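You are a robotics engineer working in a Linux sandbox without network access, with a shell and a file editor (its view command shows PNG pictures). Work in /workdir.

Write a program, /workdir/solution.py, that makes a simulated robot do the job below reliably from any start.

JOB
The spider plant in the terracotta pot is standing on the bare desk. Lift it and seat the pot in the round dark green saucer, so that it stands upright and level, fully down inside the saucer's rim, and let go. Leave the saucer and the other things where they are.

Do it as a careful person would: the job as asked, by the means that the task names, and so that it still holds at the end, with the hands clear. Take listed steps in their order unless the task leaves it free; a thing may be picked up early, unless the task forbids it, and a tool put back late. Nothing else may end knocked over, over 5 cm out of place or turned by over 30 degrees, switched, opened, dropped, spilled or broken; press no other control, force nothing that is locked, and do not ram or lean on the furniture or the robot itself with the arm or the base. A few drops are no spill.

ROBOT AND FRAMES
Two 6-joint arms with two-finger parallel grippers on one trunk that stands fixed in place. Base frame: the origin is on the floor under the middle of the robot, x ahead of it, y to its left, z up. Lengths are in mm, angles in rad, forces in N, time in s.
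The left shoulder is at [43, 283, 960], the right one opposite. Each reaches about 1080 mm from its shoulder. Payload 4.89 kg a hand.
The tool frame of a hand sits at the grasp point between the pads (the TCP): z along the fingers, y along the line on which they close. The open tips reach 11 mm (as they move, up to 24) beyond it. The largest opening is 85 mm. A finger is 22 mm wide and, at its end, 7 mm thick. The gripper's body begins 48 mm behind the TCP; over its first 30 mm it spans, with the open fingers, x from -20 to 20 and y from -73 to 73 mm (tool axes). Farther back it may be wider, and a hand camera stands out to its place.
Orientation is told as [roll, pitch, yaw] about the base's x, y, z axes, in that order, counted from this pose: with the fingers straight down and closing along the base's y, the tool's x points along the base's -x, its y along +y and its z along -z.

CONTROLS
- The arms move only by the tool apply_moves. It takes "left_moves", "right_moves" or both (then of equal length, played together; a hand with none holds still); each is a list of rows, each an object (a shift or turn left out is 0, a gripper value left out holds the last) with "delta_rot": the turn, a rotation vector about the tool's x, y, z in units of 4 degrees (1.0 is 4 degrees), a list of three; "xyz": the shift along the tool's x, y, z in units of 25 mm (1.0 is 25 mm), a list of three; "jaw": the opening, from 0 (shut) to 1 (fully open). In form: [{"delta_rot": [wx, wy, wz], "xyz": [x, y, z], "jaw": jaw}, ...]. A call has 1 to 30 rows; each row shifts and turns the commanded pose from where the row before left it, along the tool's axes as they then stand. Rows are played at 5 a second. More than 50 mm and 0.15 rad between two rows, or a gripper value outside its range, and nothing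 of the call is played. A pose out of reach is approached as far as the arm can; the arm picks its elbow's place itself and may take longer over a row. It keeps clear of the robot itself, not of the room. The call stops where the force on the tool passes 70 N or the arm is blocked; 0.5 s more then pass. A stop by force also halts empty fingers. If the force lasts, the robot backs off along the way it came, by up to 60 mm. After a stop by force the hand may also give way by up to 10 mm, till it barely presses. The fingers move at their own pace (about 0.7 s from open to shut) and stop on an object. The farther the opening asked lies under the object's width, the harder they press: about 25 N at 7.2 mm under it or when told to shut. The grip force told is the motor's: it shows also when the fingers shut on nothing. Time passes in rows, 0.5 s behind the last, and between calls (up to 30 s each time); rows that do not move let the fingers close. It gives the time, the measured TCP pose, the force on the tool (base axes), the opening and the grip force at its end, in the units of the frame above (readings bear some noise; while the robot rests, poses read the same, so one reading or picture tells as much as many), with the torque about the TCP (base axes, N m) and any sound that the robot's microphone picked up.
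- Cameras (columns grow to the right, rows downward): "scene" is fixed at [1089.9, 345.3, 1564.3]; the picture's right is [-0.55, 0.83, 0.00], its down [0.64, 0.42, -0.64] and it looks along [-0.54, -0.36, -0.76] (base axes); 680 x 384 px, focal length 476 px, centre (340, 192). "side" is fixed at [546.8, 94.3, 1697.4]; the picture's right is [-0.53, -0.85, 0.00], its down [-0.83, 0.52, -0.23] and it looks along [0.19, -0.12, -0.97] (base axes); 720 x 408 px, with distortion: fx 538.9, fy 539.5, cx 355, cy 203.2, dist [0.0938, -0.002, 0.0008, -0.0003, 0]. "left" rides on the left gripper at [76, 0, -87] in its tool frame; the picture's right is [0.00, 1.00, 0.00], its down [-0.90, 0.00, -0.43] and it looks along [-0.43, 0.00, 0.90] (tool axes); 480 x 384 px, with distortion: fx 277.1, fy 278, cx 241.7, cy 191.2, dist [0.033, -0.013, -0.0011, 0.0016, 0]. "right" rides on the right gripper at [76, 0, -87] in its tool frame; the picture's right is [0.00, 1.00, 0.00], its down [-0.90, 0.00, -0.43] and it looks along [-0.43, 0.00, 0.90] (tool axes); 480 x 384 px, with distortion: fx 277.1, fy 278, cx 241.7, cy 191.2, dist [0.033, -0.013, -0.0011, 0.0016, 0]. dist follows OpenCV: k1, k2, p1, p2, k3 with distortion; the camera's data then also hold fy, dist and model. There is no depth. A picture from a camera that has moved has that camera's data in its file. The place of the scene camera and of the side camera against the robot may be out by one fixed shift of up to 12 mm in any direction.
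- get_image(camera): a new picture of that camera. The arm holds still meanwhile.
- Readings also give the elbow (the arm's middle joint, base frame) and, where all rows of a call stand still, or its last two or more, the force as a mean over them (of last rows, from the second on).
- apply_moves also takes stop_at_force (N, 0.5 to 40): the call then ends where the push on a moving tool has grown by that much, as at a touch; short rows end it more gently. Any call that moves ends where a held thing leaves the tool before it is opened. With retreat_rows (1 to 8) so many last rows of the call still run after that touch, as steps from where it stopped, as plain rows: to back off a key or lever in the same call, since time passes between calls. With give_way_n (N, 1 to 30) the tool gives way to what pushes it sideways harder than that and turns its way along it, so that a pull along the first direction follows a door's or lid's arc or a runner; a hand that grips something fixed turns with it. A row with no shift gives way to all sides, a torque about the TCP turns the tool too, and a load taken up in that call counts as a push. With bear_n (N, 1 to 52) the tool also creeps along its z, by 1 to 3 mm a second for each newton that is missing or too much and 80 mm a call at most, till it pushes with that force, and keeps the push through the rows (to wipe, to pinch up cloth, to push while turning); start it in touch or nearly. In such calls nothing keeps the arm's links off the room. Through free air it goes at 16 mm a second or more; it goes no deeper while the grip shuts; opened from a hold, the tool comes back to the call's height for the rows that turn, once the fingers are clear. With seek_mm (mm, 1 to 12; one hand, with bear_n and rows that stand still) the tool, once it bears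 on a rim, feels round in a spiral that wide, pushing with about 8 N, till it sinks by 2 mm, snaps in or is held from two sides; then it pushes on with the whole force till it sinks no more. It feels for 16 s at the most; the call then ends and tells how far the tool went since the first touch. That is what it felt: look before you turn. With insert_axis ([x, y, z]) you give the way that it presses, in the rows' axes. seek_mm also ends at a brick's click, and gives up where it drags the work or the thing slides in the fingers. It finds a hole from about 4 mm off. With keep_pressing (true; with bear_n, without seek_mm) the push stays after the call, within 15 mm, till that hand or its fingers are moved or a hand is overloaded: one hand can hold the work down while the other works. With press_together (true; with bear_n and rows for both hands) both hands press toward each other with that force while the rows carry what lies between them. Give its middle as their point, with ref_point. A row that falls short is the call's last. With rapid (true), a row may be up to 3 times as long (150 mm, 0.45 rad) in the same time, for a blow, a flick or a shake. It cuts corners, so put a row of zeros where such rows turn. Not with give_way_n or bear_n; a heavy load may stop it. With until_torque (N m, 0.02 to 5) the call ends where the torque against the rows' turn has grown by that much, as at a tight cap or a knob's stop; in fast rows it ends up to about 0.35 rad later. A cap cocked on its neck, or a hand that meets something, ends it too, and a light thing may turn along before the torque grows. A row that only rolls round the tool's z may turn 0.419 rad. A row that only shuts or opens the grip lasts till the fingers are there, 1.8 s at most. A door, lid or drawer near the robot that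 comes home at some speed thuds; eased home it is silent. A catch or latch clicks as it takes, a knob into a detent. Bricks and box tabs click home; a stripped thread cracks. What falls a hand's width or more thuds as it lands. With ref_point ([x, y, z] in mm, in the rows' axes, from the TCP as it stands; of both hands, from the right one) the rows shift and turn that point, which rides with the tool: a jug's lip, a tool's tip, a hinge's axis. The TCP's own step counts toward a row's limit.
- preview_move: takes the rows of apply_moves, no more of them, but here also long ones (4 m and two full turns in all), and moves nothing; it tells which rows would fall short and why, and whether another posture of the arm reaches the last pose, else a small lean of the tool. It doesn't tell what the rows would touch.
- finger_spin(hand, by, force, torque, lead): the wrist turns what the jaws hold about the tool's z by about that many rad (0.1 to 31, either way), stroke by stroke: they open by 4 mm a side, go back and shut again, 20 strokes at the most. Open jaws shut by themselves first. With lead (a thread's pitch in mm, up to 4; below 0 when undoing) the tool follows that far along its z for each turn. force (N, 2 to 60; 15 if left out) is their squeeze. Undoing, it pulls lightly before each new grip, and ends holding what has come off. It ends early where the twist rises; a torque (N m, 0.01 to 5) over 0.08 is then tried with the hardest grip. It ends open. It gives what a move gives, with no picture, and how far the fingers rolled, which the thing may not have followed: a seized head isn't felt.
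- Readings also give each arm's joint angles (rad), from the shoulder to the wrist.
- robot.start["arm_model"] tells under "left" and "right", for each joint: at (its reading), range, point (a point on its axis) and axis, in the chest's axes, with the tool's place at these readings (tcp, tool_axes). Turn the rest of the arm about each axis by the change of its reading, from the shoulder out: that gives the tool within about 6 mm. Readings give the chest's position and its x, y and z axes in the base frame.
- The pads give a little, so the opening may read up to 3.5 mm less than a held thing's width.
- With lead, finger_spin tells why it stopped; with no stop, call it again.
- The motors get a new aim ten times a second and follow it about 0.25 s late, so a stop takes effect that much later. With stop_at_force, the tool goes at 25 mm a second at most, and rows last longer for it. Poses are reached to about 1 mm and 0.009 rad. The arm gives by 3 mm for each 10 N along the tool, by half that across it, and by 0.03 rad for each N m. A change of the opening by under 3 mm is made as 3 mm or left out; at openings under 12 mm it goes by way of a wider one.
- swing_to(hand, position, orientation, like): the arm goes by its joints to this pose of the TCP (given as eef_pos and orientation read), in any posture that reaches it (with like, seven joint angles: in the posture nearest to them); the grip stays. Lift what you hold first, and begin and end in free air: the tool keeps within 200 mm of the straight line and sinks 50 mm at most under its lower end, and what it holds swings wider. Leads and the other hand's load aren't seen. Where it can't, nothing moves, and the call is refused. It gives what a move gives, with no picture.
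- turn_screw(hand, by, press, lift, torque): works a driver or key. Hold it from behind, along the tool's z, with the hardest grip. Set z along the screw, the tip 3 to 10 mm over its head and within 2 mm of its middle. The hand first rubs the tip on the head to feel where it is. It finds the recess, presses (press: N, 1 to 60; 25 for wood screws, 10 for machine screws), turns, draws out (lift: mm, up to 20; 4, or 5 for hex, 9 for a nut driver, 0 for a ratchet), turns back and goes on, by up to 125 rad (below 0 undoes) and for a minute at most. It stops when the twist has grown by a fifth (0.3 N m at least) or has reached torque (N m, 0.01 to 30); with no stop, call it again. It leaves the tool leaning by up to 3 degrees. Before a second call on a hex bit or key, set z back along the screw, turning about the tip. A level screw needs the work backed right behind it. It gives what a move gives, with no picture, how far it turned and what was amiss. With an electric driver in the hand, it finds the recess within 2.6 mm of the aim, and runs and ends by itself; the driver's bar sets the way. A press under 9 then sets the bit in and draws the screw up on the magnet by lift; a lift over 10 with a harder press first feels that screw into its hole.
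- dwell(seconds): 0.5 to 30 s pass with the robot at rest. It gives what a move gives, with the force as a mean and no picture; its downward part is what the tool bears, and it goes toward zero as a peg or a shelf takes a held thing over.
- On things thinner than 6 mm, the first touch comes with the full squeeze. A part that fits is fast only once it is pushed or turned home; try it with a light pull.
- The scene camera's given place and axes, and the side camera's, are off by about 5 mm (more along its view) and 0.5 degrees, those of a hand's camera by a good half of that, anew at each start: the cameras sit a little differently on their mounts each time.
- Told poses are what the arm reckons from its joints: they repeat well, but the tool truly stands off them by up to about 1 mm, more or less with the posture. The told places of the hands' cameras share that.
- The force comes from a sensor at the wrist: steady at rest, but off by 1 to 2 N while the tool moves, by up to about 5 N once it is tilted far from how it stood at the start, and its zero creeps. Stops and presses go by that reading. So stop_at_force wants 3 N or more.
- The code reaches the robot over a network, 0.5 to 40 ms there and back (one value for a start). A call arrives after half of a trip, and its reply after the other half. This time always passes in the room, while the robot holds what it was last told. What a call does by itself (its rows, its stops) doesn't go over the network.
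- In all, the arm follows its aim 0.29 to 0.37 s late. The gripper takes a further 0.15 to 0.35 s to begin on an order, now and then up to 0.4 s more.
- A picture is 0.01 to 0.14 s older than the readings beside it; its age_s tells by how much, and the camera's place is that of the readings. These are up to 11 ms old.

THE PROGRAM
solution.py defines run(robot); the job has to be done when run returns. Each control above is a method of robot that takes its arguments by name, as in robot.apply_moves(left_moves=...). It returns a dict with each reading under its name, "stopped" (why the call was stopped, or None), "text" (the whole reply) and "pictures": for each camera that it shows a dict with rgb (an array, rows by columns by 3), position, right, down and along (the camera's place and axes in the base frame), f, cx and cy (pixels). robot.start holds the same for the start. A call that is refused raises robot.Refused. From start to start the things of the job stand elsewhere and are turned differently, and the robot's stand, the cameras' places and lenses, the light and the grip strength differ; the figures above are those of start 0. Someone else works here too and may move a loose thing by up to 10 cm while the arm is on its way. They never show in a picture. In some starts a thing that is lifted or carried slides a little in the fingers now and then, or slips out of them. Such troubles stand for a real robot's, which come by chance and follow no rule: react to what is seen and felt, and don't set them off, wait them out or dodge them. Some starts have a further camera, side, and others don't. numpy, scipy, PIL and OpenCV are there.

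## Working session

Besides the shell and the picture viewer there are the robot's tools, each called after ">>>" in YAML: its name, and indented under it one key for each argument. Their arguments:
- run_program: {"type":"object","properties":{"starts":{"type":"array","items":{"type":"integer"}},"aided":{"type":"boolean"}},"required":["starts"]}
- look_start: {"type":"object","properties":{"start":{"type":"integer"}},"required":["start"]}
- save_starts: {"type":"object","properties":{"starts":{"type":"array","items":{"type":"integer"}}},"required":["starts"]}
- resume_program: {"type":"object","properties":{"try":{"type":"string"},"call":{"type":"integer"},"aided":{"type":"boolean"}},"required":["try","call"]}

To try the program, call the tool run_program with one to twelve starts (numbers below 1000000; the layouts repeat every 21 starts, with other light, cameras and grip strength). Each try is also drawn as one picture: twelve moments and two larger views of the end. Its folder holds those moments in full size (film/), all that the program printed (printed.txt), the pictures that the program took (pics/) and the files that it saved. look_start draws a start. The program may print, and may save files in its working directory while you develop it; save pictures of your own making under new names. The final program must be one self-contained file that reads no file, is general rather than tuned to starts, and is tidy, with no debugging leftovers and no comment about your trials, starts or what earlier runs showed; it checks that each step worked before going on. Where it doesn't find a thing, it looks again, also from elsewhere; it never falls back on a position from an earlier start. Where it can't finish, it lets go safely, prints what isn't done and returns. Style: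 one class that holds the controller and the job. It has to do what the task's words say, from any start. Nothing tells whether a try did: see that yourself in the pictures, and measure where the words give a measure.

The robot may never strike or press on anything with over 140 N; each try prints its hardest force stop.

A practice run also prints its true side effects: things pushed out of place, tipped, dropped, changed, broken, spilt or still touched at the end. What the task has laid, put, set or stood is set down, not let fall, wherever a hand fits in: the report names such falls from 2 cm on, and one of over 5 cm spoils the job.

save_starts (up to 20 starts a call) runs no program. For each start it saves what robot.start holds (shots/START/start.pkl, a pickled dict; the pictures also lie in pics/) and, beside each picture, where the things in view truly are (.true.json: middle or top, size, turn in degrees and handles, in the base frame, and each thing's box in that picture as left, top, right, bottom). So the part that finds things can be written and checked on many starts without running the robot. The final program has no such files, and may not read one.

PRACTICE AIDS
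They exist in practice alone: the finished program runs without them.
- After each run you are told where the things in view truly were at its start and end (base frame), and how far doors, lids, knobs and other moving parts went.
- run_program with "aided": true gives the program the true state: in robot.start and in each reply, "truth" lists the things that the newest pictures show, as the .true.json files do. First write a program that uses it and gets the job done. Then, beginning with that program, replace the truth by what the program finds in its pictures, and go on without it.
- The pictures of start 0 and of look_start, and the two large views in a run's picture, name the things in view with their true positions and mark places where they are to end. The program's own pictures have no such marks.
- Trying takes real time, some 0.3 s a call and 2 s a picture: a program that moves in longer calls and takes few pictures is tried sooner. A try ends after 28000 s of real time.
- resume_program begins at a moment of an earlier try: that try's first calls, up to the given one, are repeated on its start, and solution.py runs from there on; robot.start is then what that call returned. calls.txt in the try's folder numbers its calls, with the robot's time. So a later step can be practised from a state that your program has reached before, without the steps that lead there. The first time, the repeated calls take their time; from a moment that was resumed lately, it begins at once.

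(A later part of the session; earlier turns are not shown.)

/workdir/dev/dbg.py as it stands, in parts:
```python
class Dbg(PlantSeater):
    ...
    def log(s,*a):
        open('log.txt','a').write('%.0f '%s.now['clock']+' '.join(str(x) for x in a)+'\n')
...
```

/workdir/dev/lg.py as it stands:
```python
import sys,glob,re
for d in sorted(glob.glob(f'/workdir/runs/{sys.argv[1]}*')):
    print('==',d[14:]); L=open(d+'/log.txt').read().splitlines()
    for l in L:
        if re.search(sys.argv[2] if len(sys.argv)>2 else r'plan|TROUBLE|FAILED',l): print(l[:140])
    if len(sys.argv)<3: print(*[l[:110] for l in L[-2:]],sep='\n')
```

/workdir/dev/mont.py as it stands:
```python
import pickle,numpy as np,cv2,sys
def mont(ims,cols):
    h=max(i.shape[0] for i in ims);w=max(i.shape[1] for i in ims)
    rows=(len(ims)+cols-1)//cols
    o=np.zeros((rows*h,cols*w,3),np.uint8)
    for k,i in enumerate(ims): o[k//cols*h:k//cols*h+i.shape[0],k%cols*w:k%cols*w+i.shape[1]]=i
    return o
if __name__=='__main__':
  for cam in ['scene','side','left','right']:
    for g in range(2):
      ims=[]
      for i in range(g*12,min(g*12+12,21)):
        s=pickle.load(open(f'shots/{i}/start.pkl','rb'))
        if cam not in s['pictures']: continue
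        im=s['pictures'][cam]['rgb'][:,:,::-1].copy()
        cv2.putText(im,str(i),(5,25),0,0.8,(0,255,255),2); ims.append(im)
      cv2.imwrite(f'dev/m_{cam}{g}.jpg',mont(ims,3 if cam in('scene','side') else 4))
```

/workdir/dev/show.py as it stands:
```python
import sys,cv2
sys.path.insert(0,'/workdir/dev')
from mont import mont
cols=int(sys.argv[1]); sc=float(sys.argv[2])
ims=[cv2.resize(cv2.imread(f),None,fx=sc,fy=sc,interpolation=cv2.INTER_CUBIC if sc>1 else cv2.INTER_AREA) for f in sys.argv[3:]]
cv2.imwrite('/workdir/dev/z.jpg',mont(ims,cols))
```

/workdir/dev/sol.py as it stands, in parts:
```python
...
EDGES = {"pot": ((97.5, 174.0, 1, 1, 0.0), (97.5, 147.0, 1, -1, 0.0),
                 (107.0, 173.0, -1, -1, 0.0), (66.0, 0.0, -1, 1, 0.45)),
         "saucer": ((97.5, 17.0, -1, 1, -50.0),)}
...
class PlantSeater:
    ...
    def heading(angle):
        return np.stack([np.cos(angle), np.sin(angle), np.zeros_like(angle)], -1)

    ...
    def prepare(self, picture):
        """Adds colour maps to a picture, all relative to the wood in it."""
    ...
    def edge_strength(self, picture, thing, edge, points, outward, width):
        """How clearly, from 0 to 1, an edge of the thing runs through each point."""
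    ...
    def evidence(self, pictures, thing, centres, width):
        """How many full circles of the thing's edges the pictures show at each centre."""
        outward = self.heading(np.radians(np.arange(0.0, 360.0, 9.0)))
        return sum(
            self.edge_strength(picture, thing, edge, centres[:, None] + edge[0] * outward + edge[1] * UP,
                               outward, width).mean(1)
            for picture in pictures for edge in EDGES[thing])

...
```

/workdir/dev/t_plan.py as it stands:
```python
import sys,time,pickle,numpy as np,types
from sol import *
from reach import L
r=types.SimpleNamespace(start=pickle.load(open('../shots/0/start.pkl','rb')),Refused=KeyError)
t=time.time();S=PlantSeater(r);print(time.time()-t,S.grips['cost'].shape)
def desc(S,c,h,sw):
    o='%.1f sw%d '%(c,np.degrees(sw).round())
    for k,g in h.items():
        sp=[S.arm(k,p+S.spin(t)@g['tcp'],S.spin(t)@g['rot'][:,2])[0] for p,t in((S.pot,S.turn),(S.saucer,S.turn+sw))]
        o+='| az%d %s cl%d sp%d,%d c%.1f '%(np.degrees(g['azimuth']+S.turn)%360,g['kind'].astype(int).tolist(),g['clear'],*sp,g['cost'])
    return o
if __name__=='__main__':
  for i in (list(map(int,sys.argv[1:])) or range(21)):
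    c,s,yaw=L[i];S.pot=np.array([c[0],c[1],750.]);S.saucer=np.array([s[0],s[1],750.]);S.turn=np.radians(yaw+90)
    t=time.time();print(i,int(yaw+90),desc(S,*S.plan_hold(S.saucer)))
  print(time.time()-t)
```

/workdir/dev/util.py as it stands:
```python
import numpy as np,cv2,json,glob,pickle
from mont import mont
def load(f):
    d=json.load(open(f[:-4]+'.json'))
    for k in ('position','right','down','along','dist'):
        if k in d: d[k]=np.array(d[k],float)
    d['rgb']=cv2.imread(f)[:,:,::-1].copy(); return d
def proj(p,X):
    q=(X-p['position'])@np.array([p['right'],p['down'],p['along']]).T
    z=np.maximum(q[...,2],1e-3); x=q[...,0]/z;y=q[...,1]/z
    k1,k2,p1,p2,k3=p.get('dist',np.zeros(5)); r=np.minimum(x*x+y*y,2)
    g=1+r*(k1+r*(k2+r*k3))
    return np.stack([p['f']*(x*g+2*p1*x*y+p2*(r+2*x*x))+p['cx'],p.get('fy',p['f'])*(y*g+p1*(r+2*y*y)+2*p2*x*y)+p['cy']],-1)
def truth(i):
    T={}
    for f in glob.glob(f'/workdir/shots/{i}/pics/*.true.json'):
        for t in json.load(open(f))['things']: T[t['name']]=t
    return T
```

View /workdir/runs/014_start34/film.png

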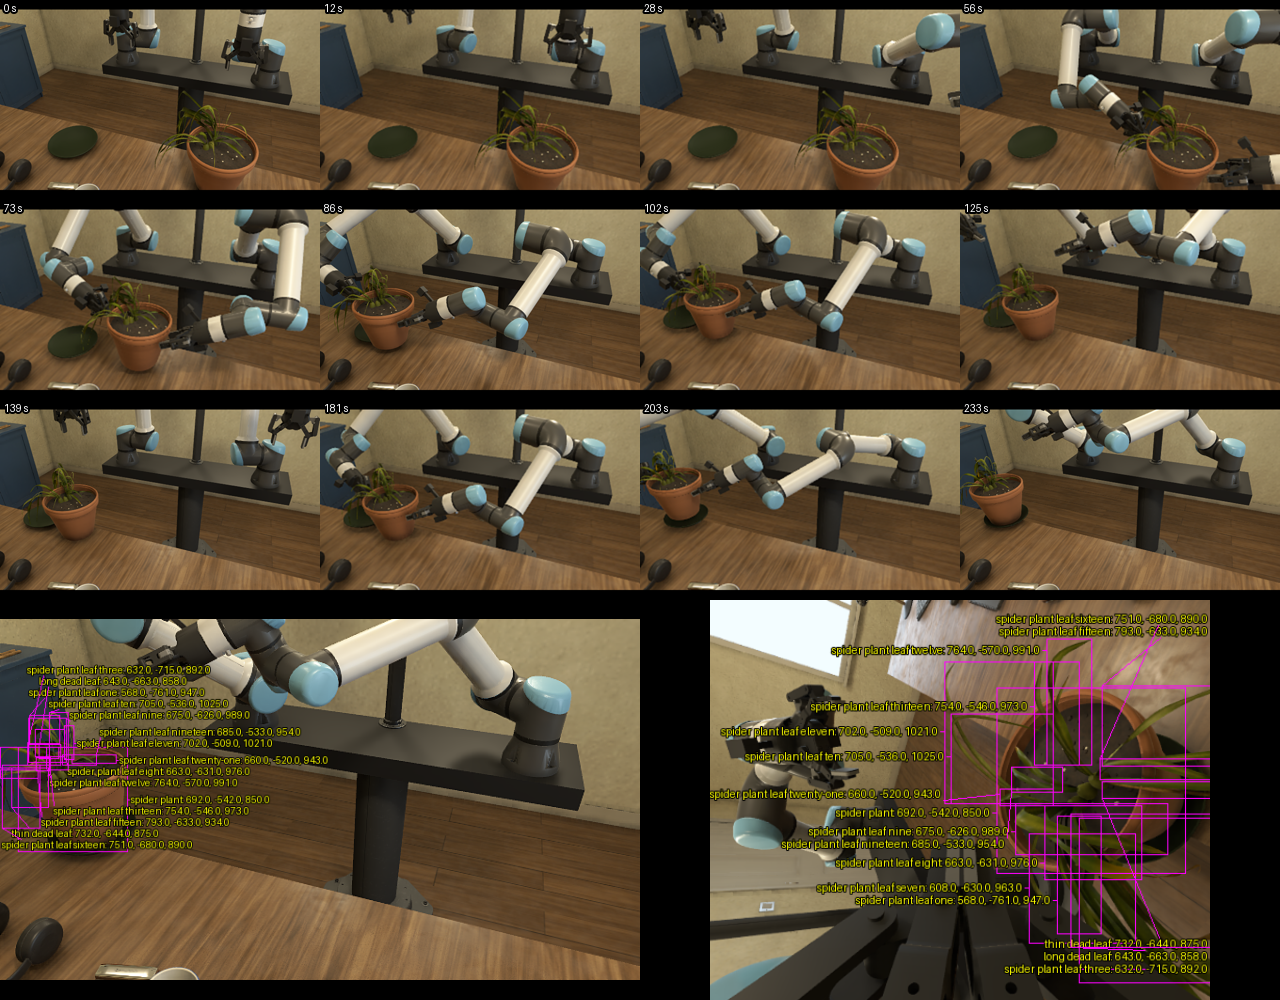

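```bash
cd /workdir; python3 dev/lg.py 014 'height|locate saucer 2' | cut -c1-120; grep -n "get_image" runs/014_start34/calls.txt | awk '$2>84 && $2<94' | head; ls runs/014_start34/pics | grep png | sed -n 20,34p | tr '\n' ' '
```

```text
== 014_start21
70 height [852.  202.3 783.2] 1.44 belief [850.9 201.2 784.2] true [853.0, 199.0, 880.0] (783.0, 0, 1.0)
70 height [852.  202.3 783.2] 1.42 belief [852.  202.3 783.2] true [853.0, 199.0, 880.0] (783.0, 0, 1.0)
70 locate saucer 2 [829.5 -73.5 750. ] 0.04 true [803.0, -44.0, 754.0] 
79 height [800.2 -46.4 782.8] 1.48 belief [800.  -46.7 783.8] true [801.0, -50.0, 880.0] (783.0, 1, 1.0)
79 locate saucer 2 [801.8 -41.6 750. ] 0.52 true [803.0, -44.0, 754.0] 
97 locate saucer 2 [802.2 -41.8 750. ] 0.7 true [803.0, -44.0, 754.0] 
== 014_start22
68 height [803.5 250.4 785. ] 1.35 belief [803.6 250.1 784. ] true [803.0, 251.0, 880.0] (783.0, 0, 1.0)
72 height [775.1 145.8 783.3] 1.4 belief [775.2 145.7 783.3] true [774.0, 146.0, 878.0] (781.0, 1, 1.0)
72 locate saucer 2 [721.8 -45.3 750. ] 0.22 true [722.0, -45.0, 754.0] 
79 height [722.8 -46.8 782.5] 1.4 belief [722.2 -46.5 783.5] true [722.0, -46.0, 878.0] (781.0, 0, 0.0)
79 locate saucer 2 [722.4 -46.1 750. ] 0.65 true [722.0, -45.0, 754.0] 
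95 locate saucer 2 [723.7 -46.3 750. ] 0.86 true [723.0, -45.0, 754.0] 
== 014_start23
72 height [811.1 207.1 784.3] 1.34 belief [810.7 206.6 784.3] true [811.0, 208.0, 880.0] (783.0, 0, 11.0)
76 height [814.3 123.3 782.6] 1.34 belief [814.4 122.5 783.6] true [814.0, 123.0, 879.0] (782.0, 0, 11.0)
76 locate saucer 2 [823.1 -77.1 750. ] 0.19 true [824.0, -78.0, 754.0] 
84 height [822.7 -76.9 783.9] 1.36 belief [822.3 -76.9 783.9] true [822.0, -77.0, 880.0] (783.0, 1, 11.0)
84 locate saucer 2 [824.9 -77.3 750. ] 0.82 true [824.0, -78.0, 754.0] 
102 locate saucer 2 [825.4 -77.3 750. ] 0.88 true [824.0, -77.0, 754.0] 
== 014_start24
70 height [845.5 275.4 784.5] 1.18 belief [845.2 275.4 784.5] true [848.0, 273.0, 880.0] (783.0, 1, -7.0)
76 height [833.7 141.8 784.3] 1.22 belief [833.3 142.4 784.3] true [835.0, 140.0, 880.0] (783.0, 1, -7.0)
76 locate saucer 2 [815.8 -55.9 750. ] 0.22 true [818.0, -55.0, 754.0] 
83 height [815.2 -55.6 784.4] 1.26 belief [814.7 -56.3 784.4] true [816.0, -58.0, 880.0] (783.0, 0, -8.0)
83 locate saucer 2 [816.6 -55.7 750. ] 0.79 true [818.0, -55.0, 754.0] 
101 locate saucer 2 [816.4 -55.1 750. ] 0.83 true [818.0, -56.0, 754.0] 
== 014_start34
64 height [800.7 274.1 784.3] 0.77 belief [799.8 273.7 784.3] true [802.0, 272.0, 880.0] (782.0, 1, 74.0)
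77 height [ 804.6 -115.3  784.8] 0.59 belief [ 802.  -112.2  783.8] true [805.0, -115.0, 878.0] (774.0, 4, 83.0)
77 locate saucer 2 [ 801.7 -309.4  750. ] 0.29 true [799.0, -309.0, 754.0] 
85 height [ 804.1 -314.2  783.6] 0.63 belief [ 802.4 -311.2  783.6] true [803.0, -311.0, 877.0] (772.0, 4, 83.0)
85 locate saucer 2 [ 748.9 -427.6  750. ] 0.25 true [747.0, -424.0, 754.0] 
88 height [ 802.2 -311.   784. ] 0.72 belief [ 802.3 -310.5  784. ] true [801.0, -308.0, 877.0] (773.0, 4, 83.0)
88 locate saucer 2 [ 749.  -427.3  750. ] 0.28 true [747.0, -424.0, 754.0] 
93 height [ 749.3 -428.3  784.2] 0.72 belief [ 749.  -427.8  784.2] true [748.0, -424.0, 877.0] (772.0, 4, 83.0)
93 locate saucer 2 [ 696.7 -541.1  750. ] 0.28 true [694.0, -538.0, 754.0] 
193 height [ 723.  -338.3  784.3] 0.87 belief [ 724.5 -338.8  784.3] true [726.0, -341.0, 880.0] (782.0, 1, 80.0)
193 height [ 723.  -338.5  784.3] 0.87 belief [ 723.  -338.3  784.3] true [726.0, -341.0, 880.0] (782.0, 1, 80.0)
193 locate saucer 2 [ 683.8 -538.9  750. ] 0.12 true [688.0, -541.0, 754.0] 
201 height [ 692.9 -544.9  783.4] 0.87 belief [ 692.1 -544.3  783.4] true [696.0, -546.0, 879.0] (781.0, 1, 94.0)
201 locate saucer 2 [ 687.1 -539.7  750. ] 0.63 true [688.0, -541.0, 754.0] 
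203 height [ 690.1 -542.2  784.3] 0.87 belief [ 690.  -542.5  784.3] true [693.0, -544.0, 880.0] (782.0, 1, 94.0)
203 locate saucer 2 [ 687.3 -539.7  750. ] 0.62 true [688.0, -541.0, 754.0] 
222 locate saucer 2 [ 687.  -538.3  750. ] 0.6 true [688.0, -540.0, 754.0] 
== 014_start36
68 height [847.1 239.4 783.3] 0.72 belief [846.9 238.1 784.3] true [845.0, 238.0, 880.0] (783.0, 0, 37.0)
84 height [ 850.3 -240.4  784.9] 0.8 belief [ 847.6 -242.3  783.9] true [845.0, -244.0, 880.0] (784.0, 0, 27.0)
84 locate saucer 2 [ 848.4 -446.   750. ] 0.16 true [848.0, -444.0, 754.0] 
92 height [ 847.9 -442.4  782.2] 0.84 belief [ 847.9 -442.1  783.2] true [843.0, -446.0, 879.0] (782.0, 0, 27.0)
92 locate saucer 2 [ 851.8 -441.1  750. ] 0.46 true [848.0, -444.0, 754.0] 
110 locate saucer 2 [ 850.4 -441.4  750. ] 0.57 true [848.0, -444.0, 754.0] 
== 014_start39
68 height [811.7 361.2 785. ] 0.87 belief [811.1 360.6 784. ] true [812.0, 362.0, 879.0] (783.0, 0, 89.0)
75 height [809.2 161.3 784.3] 0.83 belief [809.4 160.9 784.3] true [810.0, 162.0, 879.0] (783.0, 0, 88.0)
75 locate saucer 2 [805.9 -40.3 750. ] 0.25 true [804.0, -36.0, 754.0] 
83 height [806.7 -39.7 783.1] 0.92 belief [807.4 -38.9 784.1] true [808.0, -39.0, 878.0] (781.0, 1, 88.0)
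83 locate saucer 2 [805.2 -39.5 750. ] 0.61 true [804.0, -36.0, 754.0] 
100 locate saucer 2 [804.5 -39.8 750. ] 0.58 true [804.0, -36.0, 754.0] 
== 014_start40
61 height [737.7 207.4 786.4] 1.1 belief [738.2 207.2 784.4] true [741.0, 207.0, 880.0] (783.0, 1, 81.0)
73 height [ 733.7 -161.   784.1] 1.08 belief [ 733.8 -161.4  784.1] true [737.0, -162.0, 878.0] (781.0, 0, 81.0)
73 locate saucer 2 [ 730.3 -359.   750. ] 0.3 true [737.0, -359.0, 754.0] 
81 height [ 731.6 -362.3  784.4] 1.14 belief [ 731.6 -360.4  784.4] true [735.0, -361.0, 878.0] (782.0, 0, 81.0)
81 locate saucer 2 [ 733.5 -358.4  750. ] 0.84 true [737.0, -359.0, 754.0] 
96 locate saucer 2 [ 735.  -357.6  750. ] 0.53 true [736.0, -359.0, 754.0] 
72:72 85.4 s get_image
73:73 85.4 s get_image
74:74 85.6 s get_image
75:75 85.6 s get_image
78:78 87.6 s get_image
79:79 87.7 s get_image
87:87 93.4 s get_image
88:88 93.4 s get_image
054_right.png 072_left.png 073_right.png 085_left.png 086_right.png 087_scene.png 088_side.png 091_left.png 092_right.png 101_left.png 102_right.png 129_scene.png 130_side.png 134_right.png 135_scene.png 
```

```bash
cd /workdir/dev; python3 show.py 3 1 ../runs/014_start34/pics/{053_left,072_left,085_left,054_right,073_right,086_right}.png; cp z.jpg z1.jpg; python3 -c "
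import cv2
a=cv2.imread('../runs/014_start34/pics/087_scene.png');b=cv2.imread('../runs/014_start34/film/'+sorted(__import__('os').listdir('../runs/014_start34/film'))[5]);print(b.shape)
cv2.imwrite('z.jpg',cv2.resize(a[100:340,0:340],None,fx=3,fy=3,interpolation=cv2.INTER_CUBIC))"
```

```text
(400, 640, 3)
```

View /workdir/dev/z1.jpg

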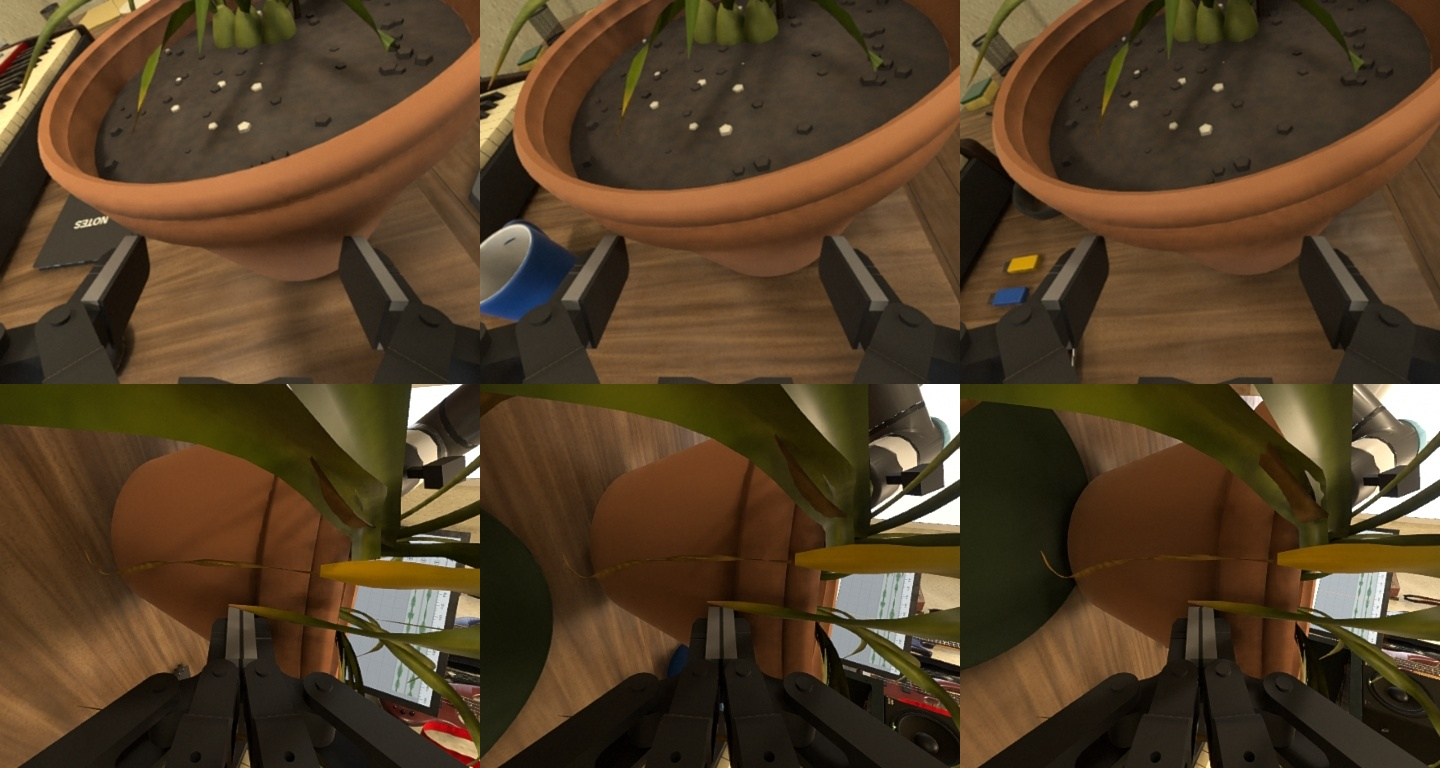

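View /workdir/dev/z.jpg

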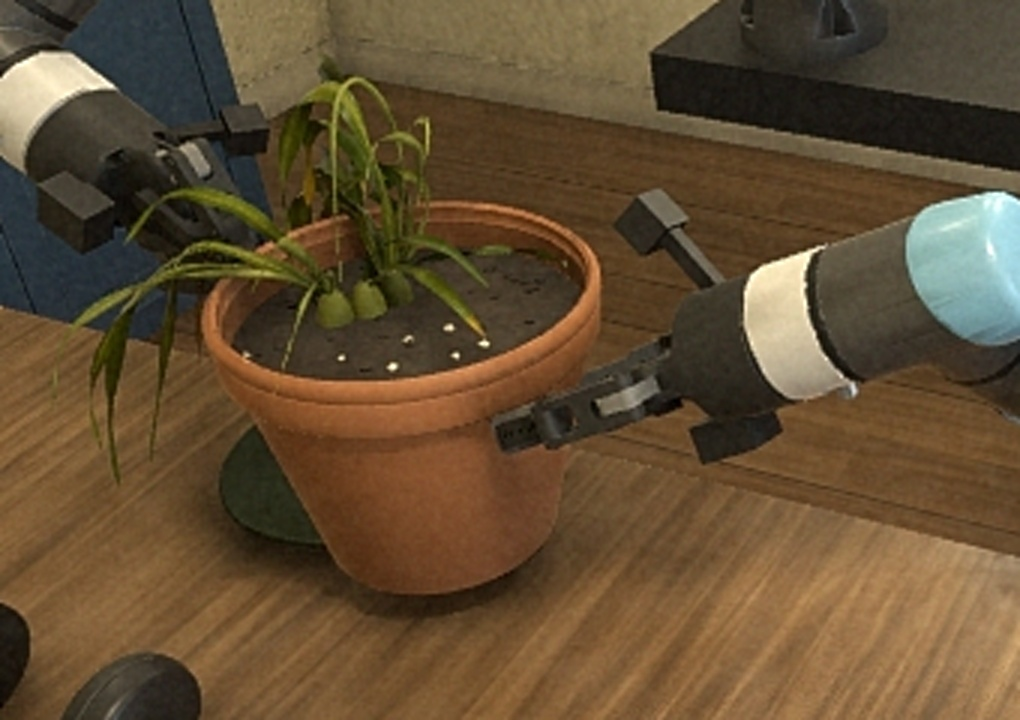

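```bash
cd /workdir/dev; python3 -c "
from util import *
T=truth(13)
for k,t in T.items():
    if 'foot_top_z' in t and t['foot_top_z'][0]<800 and ('leaf' in k or 'plant' in k or 'saucer' in k): print(k,t['foot_top_z'],t.get('centre'),t.get('size'))
print(T['saucer'])
print([k for k in T if 'leaf' not in k])
"; ls ../runs/014_start34/pics | grep true | head -3
```

```text
spider plant [750.0, 941.0] [800.0, 271.0, 846.0] [213.0, 212.0, 191.0]
long dead leaf [772.0, 935.0] [709.0, 178.0, 853.0] [72.0, 152.0, 162.0]
{'name': 'saucer', 'top': [799.0, -309.0, 754.0], 'size': [127.0, 127.0], 'yaw': 88.0}
['spider plant', 'saucer']
```

```bash
cd /workdir/dev; python3 -c "
from util import *
import collections
R=collections.defaultdict(list)
for i in range(21):
  T=truth(i)
  for k,t in T.items():
    if 'leaf' in k: R[k].append(t)
for k,v in R.items():
    t=v[0]
    if t['centre'][2]<900: print(k,len(v),{a:b for a,b in t.items() if a not in('name','box')})
" | cut -c1-330
```

```text
spider plant leaf two 16 {'centre': [653.0, 322.0, 883.0], 'moves': 'turns', 'axis': [-0.56, -0.83, 0.0], 'pivot': [798.0, 230.0, 929.0], 'now': 0.3, 'shut_open': [-50.0, 12.0]}
spider plant leaf three 18 {'centre': [685.0, 276.0, 887.0], 'moves': 'turns', 'axis': [-0.39, -0.92, 0.0], 'pivot': [796.0, 227.0, 924.0], 'now': 0.3, 'shut_open': [-50.0, 12.0]}
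long dead leaf 20 {'centre': [736.0, 260.0, 853.0], 'size': [72.0, 152.0, 162.0], 'yaw': -90.0, 'tilt': 0, 'foot_top_z': [772.0, 935.0]}
spider plant leaf six 15 {'centre': [688.0, 309.0, 881.0], 'moves': 'turns', 'axis': [-0.44, -0.9, 0.0], 'pivot': [818.0, 243.0, 929.0], 'now': 0.2, 'shut_open': [-50.0, 12.0]}
spider plant leaf five 14 {'centre': [676.0, 327.0, 878.0], 'moves': 'turns', 'axis': [-0.51, -0.86, 0.0], 'pivot': [813.0, 239.0, 929.0], 'now': 0.2, 'shut_open': [-50.0, 12.0]}
spider plant leaf four 14 {'centre': [684.0, 316.0, 876.0], 'moves': 'turns', 'axis': [-0.52, -0.86, 0.0], 'pivot': [808.0, 236.0, 928.0], 'now': 0.3, 'shut_open': [-50.0, 12.0]}
spider plant leaf seventeen 9 {'centre': [694.0, 146.0, 881.0], 'moves': 'turns', 'axis': [0.34, -0.94, 0.0], 'pivot': [785.0, 177.0, 926.0], 'now': 0.3, 'shut_open': [-50.0, 12.0]}
spider plant leaf sixteen 11 {'centre': [708.0, 154.0, 886.0], 'moves': 'turns', 'axis': [0.16, -0.99, 0.0], 'pivot': [793.0, 167.0, 931.0], 'now': 0.3, 'shut_open': [-50.0, 12.0]}
thin dead leaf 15 {'centre': [746.0, 170.0, 871.0], 'size': [25.0, 96.0, 123.0], 'yaw': -90.0, 'tilt': 0, 'foot_top_z': [810.0, 932.0]}
spider plant leaf eighteen 5 {'centre': [708.0, 129.0, 891.0], 'moves': 'turns', 'axis': [0.4, -0.91, 0.0], 'pivot': [789.0, 167.0, 928.0], 'now': 0.3, 'shut_open': [-50.0, 12.0]}
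withered leaf end 11 {'centre': [666.0, 289.0, 868.0], 'moves': 'turns', 'axis': [0.0, -1.0, 0.0], 'pivot': [670.0, 295.0, 921.0], 'now': -0.0, 'shut_open': [-60.0, 60.0]}
```

```bash
cd /workdir/dev; cat > t6.py <<'E'
from t_plan import *
from util import *
import re,os
def fit(self,pictures,centre,lean,mode):
    outward=self.heading(np.radians(np.arange(0.,360.,3.)))@lean.T; up=lean[:,2]
    offsets=np.arange(-12.,12.1,1.)
    W,E,A=[],[],[]
    for picture,edge in itertools.product(pictures,EDGES['pot']):
        arms=edge[0]*outward+edge[1]*up
        sight=picture['position']-centre-arms
        normal=outward-np.outer((outward*sight).sum(-1)/(sight@up),up)
        L=np.linalg.norm(normal,axis=1)
        if mode:
            normal=normal/L[:,None]; way=normal; k=1
        else: way=outward;k=1/L
        points=centre+arms+offsets[:,None,None]*way
        strength=self.edge_strength(picture,'pot',edge,points,outward,3.)
        sharp=strength**6+1e-12
        W.append(strength.max(0)**2);E.append(k*(offsets@sharp/sharp.sum(0)))
        n=normal*np.reshape(k,(-1,1))
        A.append(np.column_stack([n,np.cross(arms-120*up,n)[:,:2]/100]))
    W,E,A=map(np.concatenate,(W,E,A));x=np.zeros(5)
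    for _ in range(8):
        t=W/(1+((E-A@x)/3)**2)
        x=np.linalg.solve(A.T*t@A+0.2*np.eye(5),A.T*t@E)
    new=Rotation.from_rotvec([*x[3:]/100,0]).as_matrix()@lean
    return centre+x[:3]+120*(up-new[:,2]),new
if __name__=='__main__':
  for d in sorted(glob.glob('../runs/014_*')):
    H=[l for l in open(d+'/log.txt') if ' height ' in l]
    fs=sorted(glob.glob(d+'/pics/*left.png'))
    prs=[]
    for f in fs:
        n=int(os.path.basename(f)[:3]);g=d+'/pics/%03d_right.png'%(n+1)
        if os.path.exists(g): prs.append((load(f),load(g)))
    print(d[8:]);last=-1
    for l in H:
        b=np.array(re.search(r'belief \[(.*?)\]',l).group(1).split(),float)
        c=[(np.hypot(*((p['position']+q['position'])/2-b)[:2])+abs(p['position'][2]-max(x['position'][2] for x,_ in prs if x['position'][2]<1080)),i) for i,(p,q) in enumerate(prs) if i>last and i>3]
        i=[i for i in range(last+1,len(prs)) if i>3 and S.evidence([S.prepare(x) for x in prs[i]],'pot',b[None],5.)[0]>0.5]
        if not i: continue
        last=i[0];P=[S.prepare(x) for x in prs[last]];o=''
        for mode in(0,1):
            c,R=b,np.eye(3)
            for _ in range(4): c,R=fit(S,P,c,R,mode)
            o+=' | %s %s'%((c+96*R[:,2]).round(),np.degrees(R[:2,2]).round(1))
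        print(' ',l.split('true')[1].strip(),o)
E
python3 t6.py
```

```text
1.809046745300293 (120, 252)
014_start21
  [853.0, 199.0, 880.0] (783.0, 0, 1.0)  | [852. 203. 879.] [ 0.2 -0.7] | [852. 203. 879.] [ 0.2 -1. ]
  [853.0, 199.0, 880.0] (783.0, 0, 1.0)  | [852. 203. 879.] [ 0.2 -0.6] | [852. 203. 879.] [ 0.2 -1. ]
  [801.0, -50.0, 880.0] (783.0, 1, 1.0)  | [800. -46. 879.] [ 0.5 -0.6] | [800. -46. 879.] [ 0.5 -0.9]
014_start22
  [803.0, 251.0, 880.0] (783.0, 0, 1.0)  | [804. 251. 881.] [ 0.2 -0.4] | [804. 251. 881.] [ 0.5 -0.6]
  [774.0, 146.0, 878.0] (781.0, 1, 1.0)  | [775. 146. 880.] [ 0.4 -0.3] | [775. 147. 880.] [ 0.6 -0.7]
  [722.0, -46.0, 878.0] (781.0, 0, 0.0)  | [722. -47. 880.] [ 0.4 -0.3] | [722. -46. 880.] [ 0.6 -0.7]
014_start23
  [811.0, 208.0, 880.0] (783.0, 0, 11.0)  | [812. 206. 882.] [0.4 1. ] | [812. 205. 883.] [0.1 1.8]
  [814.0, 123.0, 879.0] (782.0, 0, 11.0)  | [815. 121. 882.] [-0.1  2.1] | [815. 121. 882.] [-0.   2.2]
  [822.0, -77.0, 880.0] (783.0, 1, 11.0)  | [823. -79. 883.] [0.2 2.2] | [823. -79. 883.] [0.4 2.2]
014_start24
  [848.0, 273.0, 880.0] (783.0, 1, -7.0)  | [846. 274. 880.] [-0.  -1.9] | [846. 272. 882.] [-0.3 -1.6]
  [835.0, 140.0, 880.0] (783.0, 1, -7.0)  | [834. 141. 880.] [-0.  -1.6] | [834. 139. 882.] [-0.3 -1.3]
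  [816.0, -58.0, 880.0] (783.0, 0, -8.0)  | [815. -57. 880.] [ 0.1 -1.5] | [816. -58. 882.] [-1.  -1.6]
014_start34
  [802.0, 272.0, 880.0] (782.0, 1, 74.0)  | [802. 273. 878.] [-1.4  0.4] | [802. 273. 878.] [-1.6  0.5]
  [805.0, -115.0, 878.0] (774.0, 4, 83.0)  | [ 805. -115.  877.] [-3.9  1.7] | [ 805. -115.  876.] [-4.2  1.7]
  [803.0, -311.0, 877.0] (772.0, 4, 83.0)  | [ 804. -312.  876.] [-3.7  2.6] | [ 805. -312.  874.] [-5.   2.2]
  [801.0, -308.0, 877.0] (773.0, 4, 83.0)  | [ 802. -308.  876.] [-3.7  2.5] | [ 802. -308.  875.] [-4.3  2.3]
  [748.0, -424.0, 877.0] (772.0, 4, 83.0)  | [ 749. -425.  876.] [-3.7  2.9] | [ 749. -425.  876.] [-4.2  2.8]
  [726.0, -341.0, 880.0] (782.0, 1, 80.0)  | [ 723. -339.  880.] [0.3 0.4] | [ 723. -339.  881.] [0.4 0.8]
  [726.0, -341.0, 880.0] (782.0, 1, 80.0)  | [ 723. -339.  880.] [0.3 0.4] | [ 723. -339.  881.] [0.3 0.8]
  [696.0, -546.0, 879.0] (781.0, 1, 94.0)  | [ 694. -545.  879.] [0.  0.7] | [ 693. -545.  879.] [-0.   0.9]
014_start36
  [845.0, 238.0, 880.0] (783.0, 0, 37.0)  | [854. 245. 874.] [-1.1 -2. ] | [854. 243. 876.] [-2. -2.]
  [845.0, -244.0, 880.0] (784.0, 0, 27.0)  | [ 856. -239.  876.] [-2.1 -1.3] | [ 855. -239.  877.] [-2.6 -1.7]
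  [843.0, -446.0, 879.0] (782.0, 0, 27.0)  | [ 854. -441.  874.] [-2.  -1.2] | [ 853. -440.  874.] [-1.9 -1.4]
014_start39
  [812.0, 362.0, 879.0] (783.0, 0, 89.0)  | [812. 360. 881.] [0.2 1.3] | [812. 360. 881.] [-0.2  1.5]
  [810.0, 162.0, 879.0] (783.0, 0, 88.0)  | [810. 160. 881.] [0.4 1.6] | [810. 159. 881.] [0.3 1.7]
  [808.0, -39.0, 878.0] (781.0, 1, 88.0)  | [808. -42. 881.] [0.4 2.7] | [808. -42. 880.] [0.3 2.5]
014_start40
  [741.0, 207.0, 880.0] (783.0, 1, 81.0)  | [738. 207. 883.] [0.5 1.6] | [738. 207. 883.] [0.6 1.5]
  [737.0, -162.0, 878.0] (781.0, 0, 81.0)  | [ 734. -162.  880.] [0.8 1.7] | [ 734. -162.  880.] [0.9 1.6]
  [735.0, -361.0, 878.0] (782.0, 0, 81.0)  | [ 732. -362.  880.] [0.9 2.2] | [ 732. -363.  880.] [1.  2.2]
```

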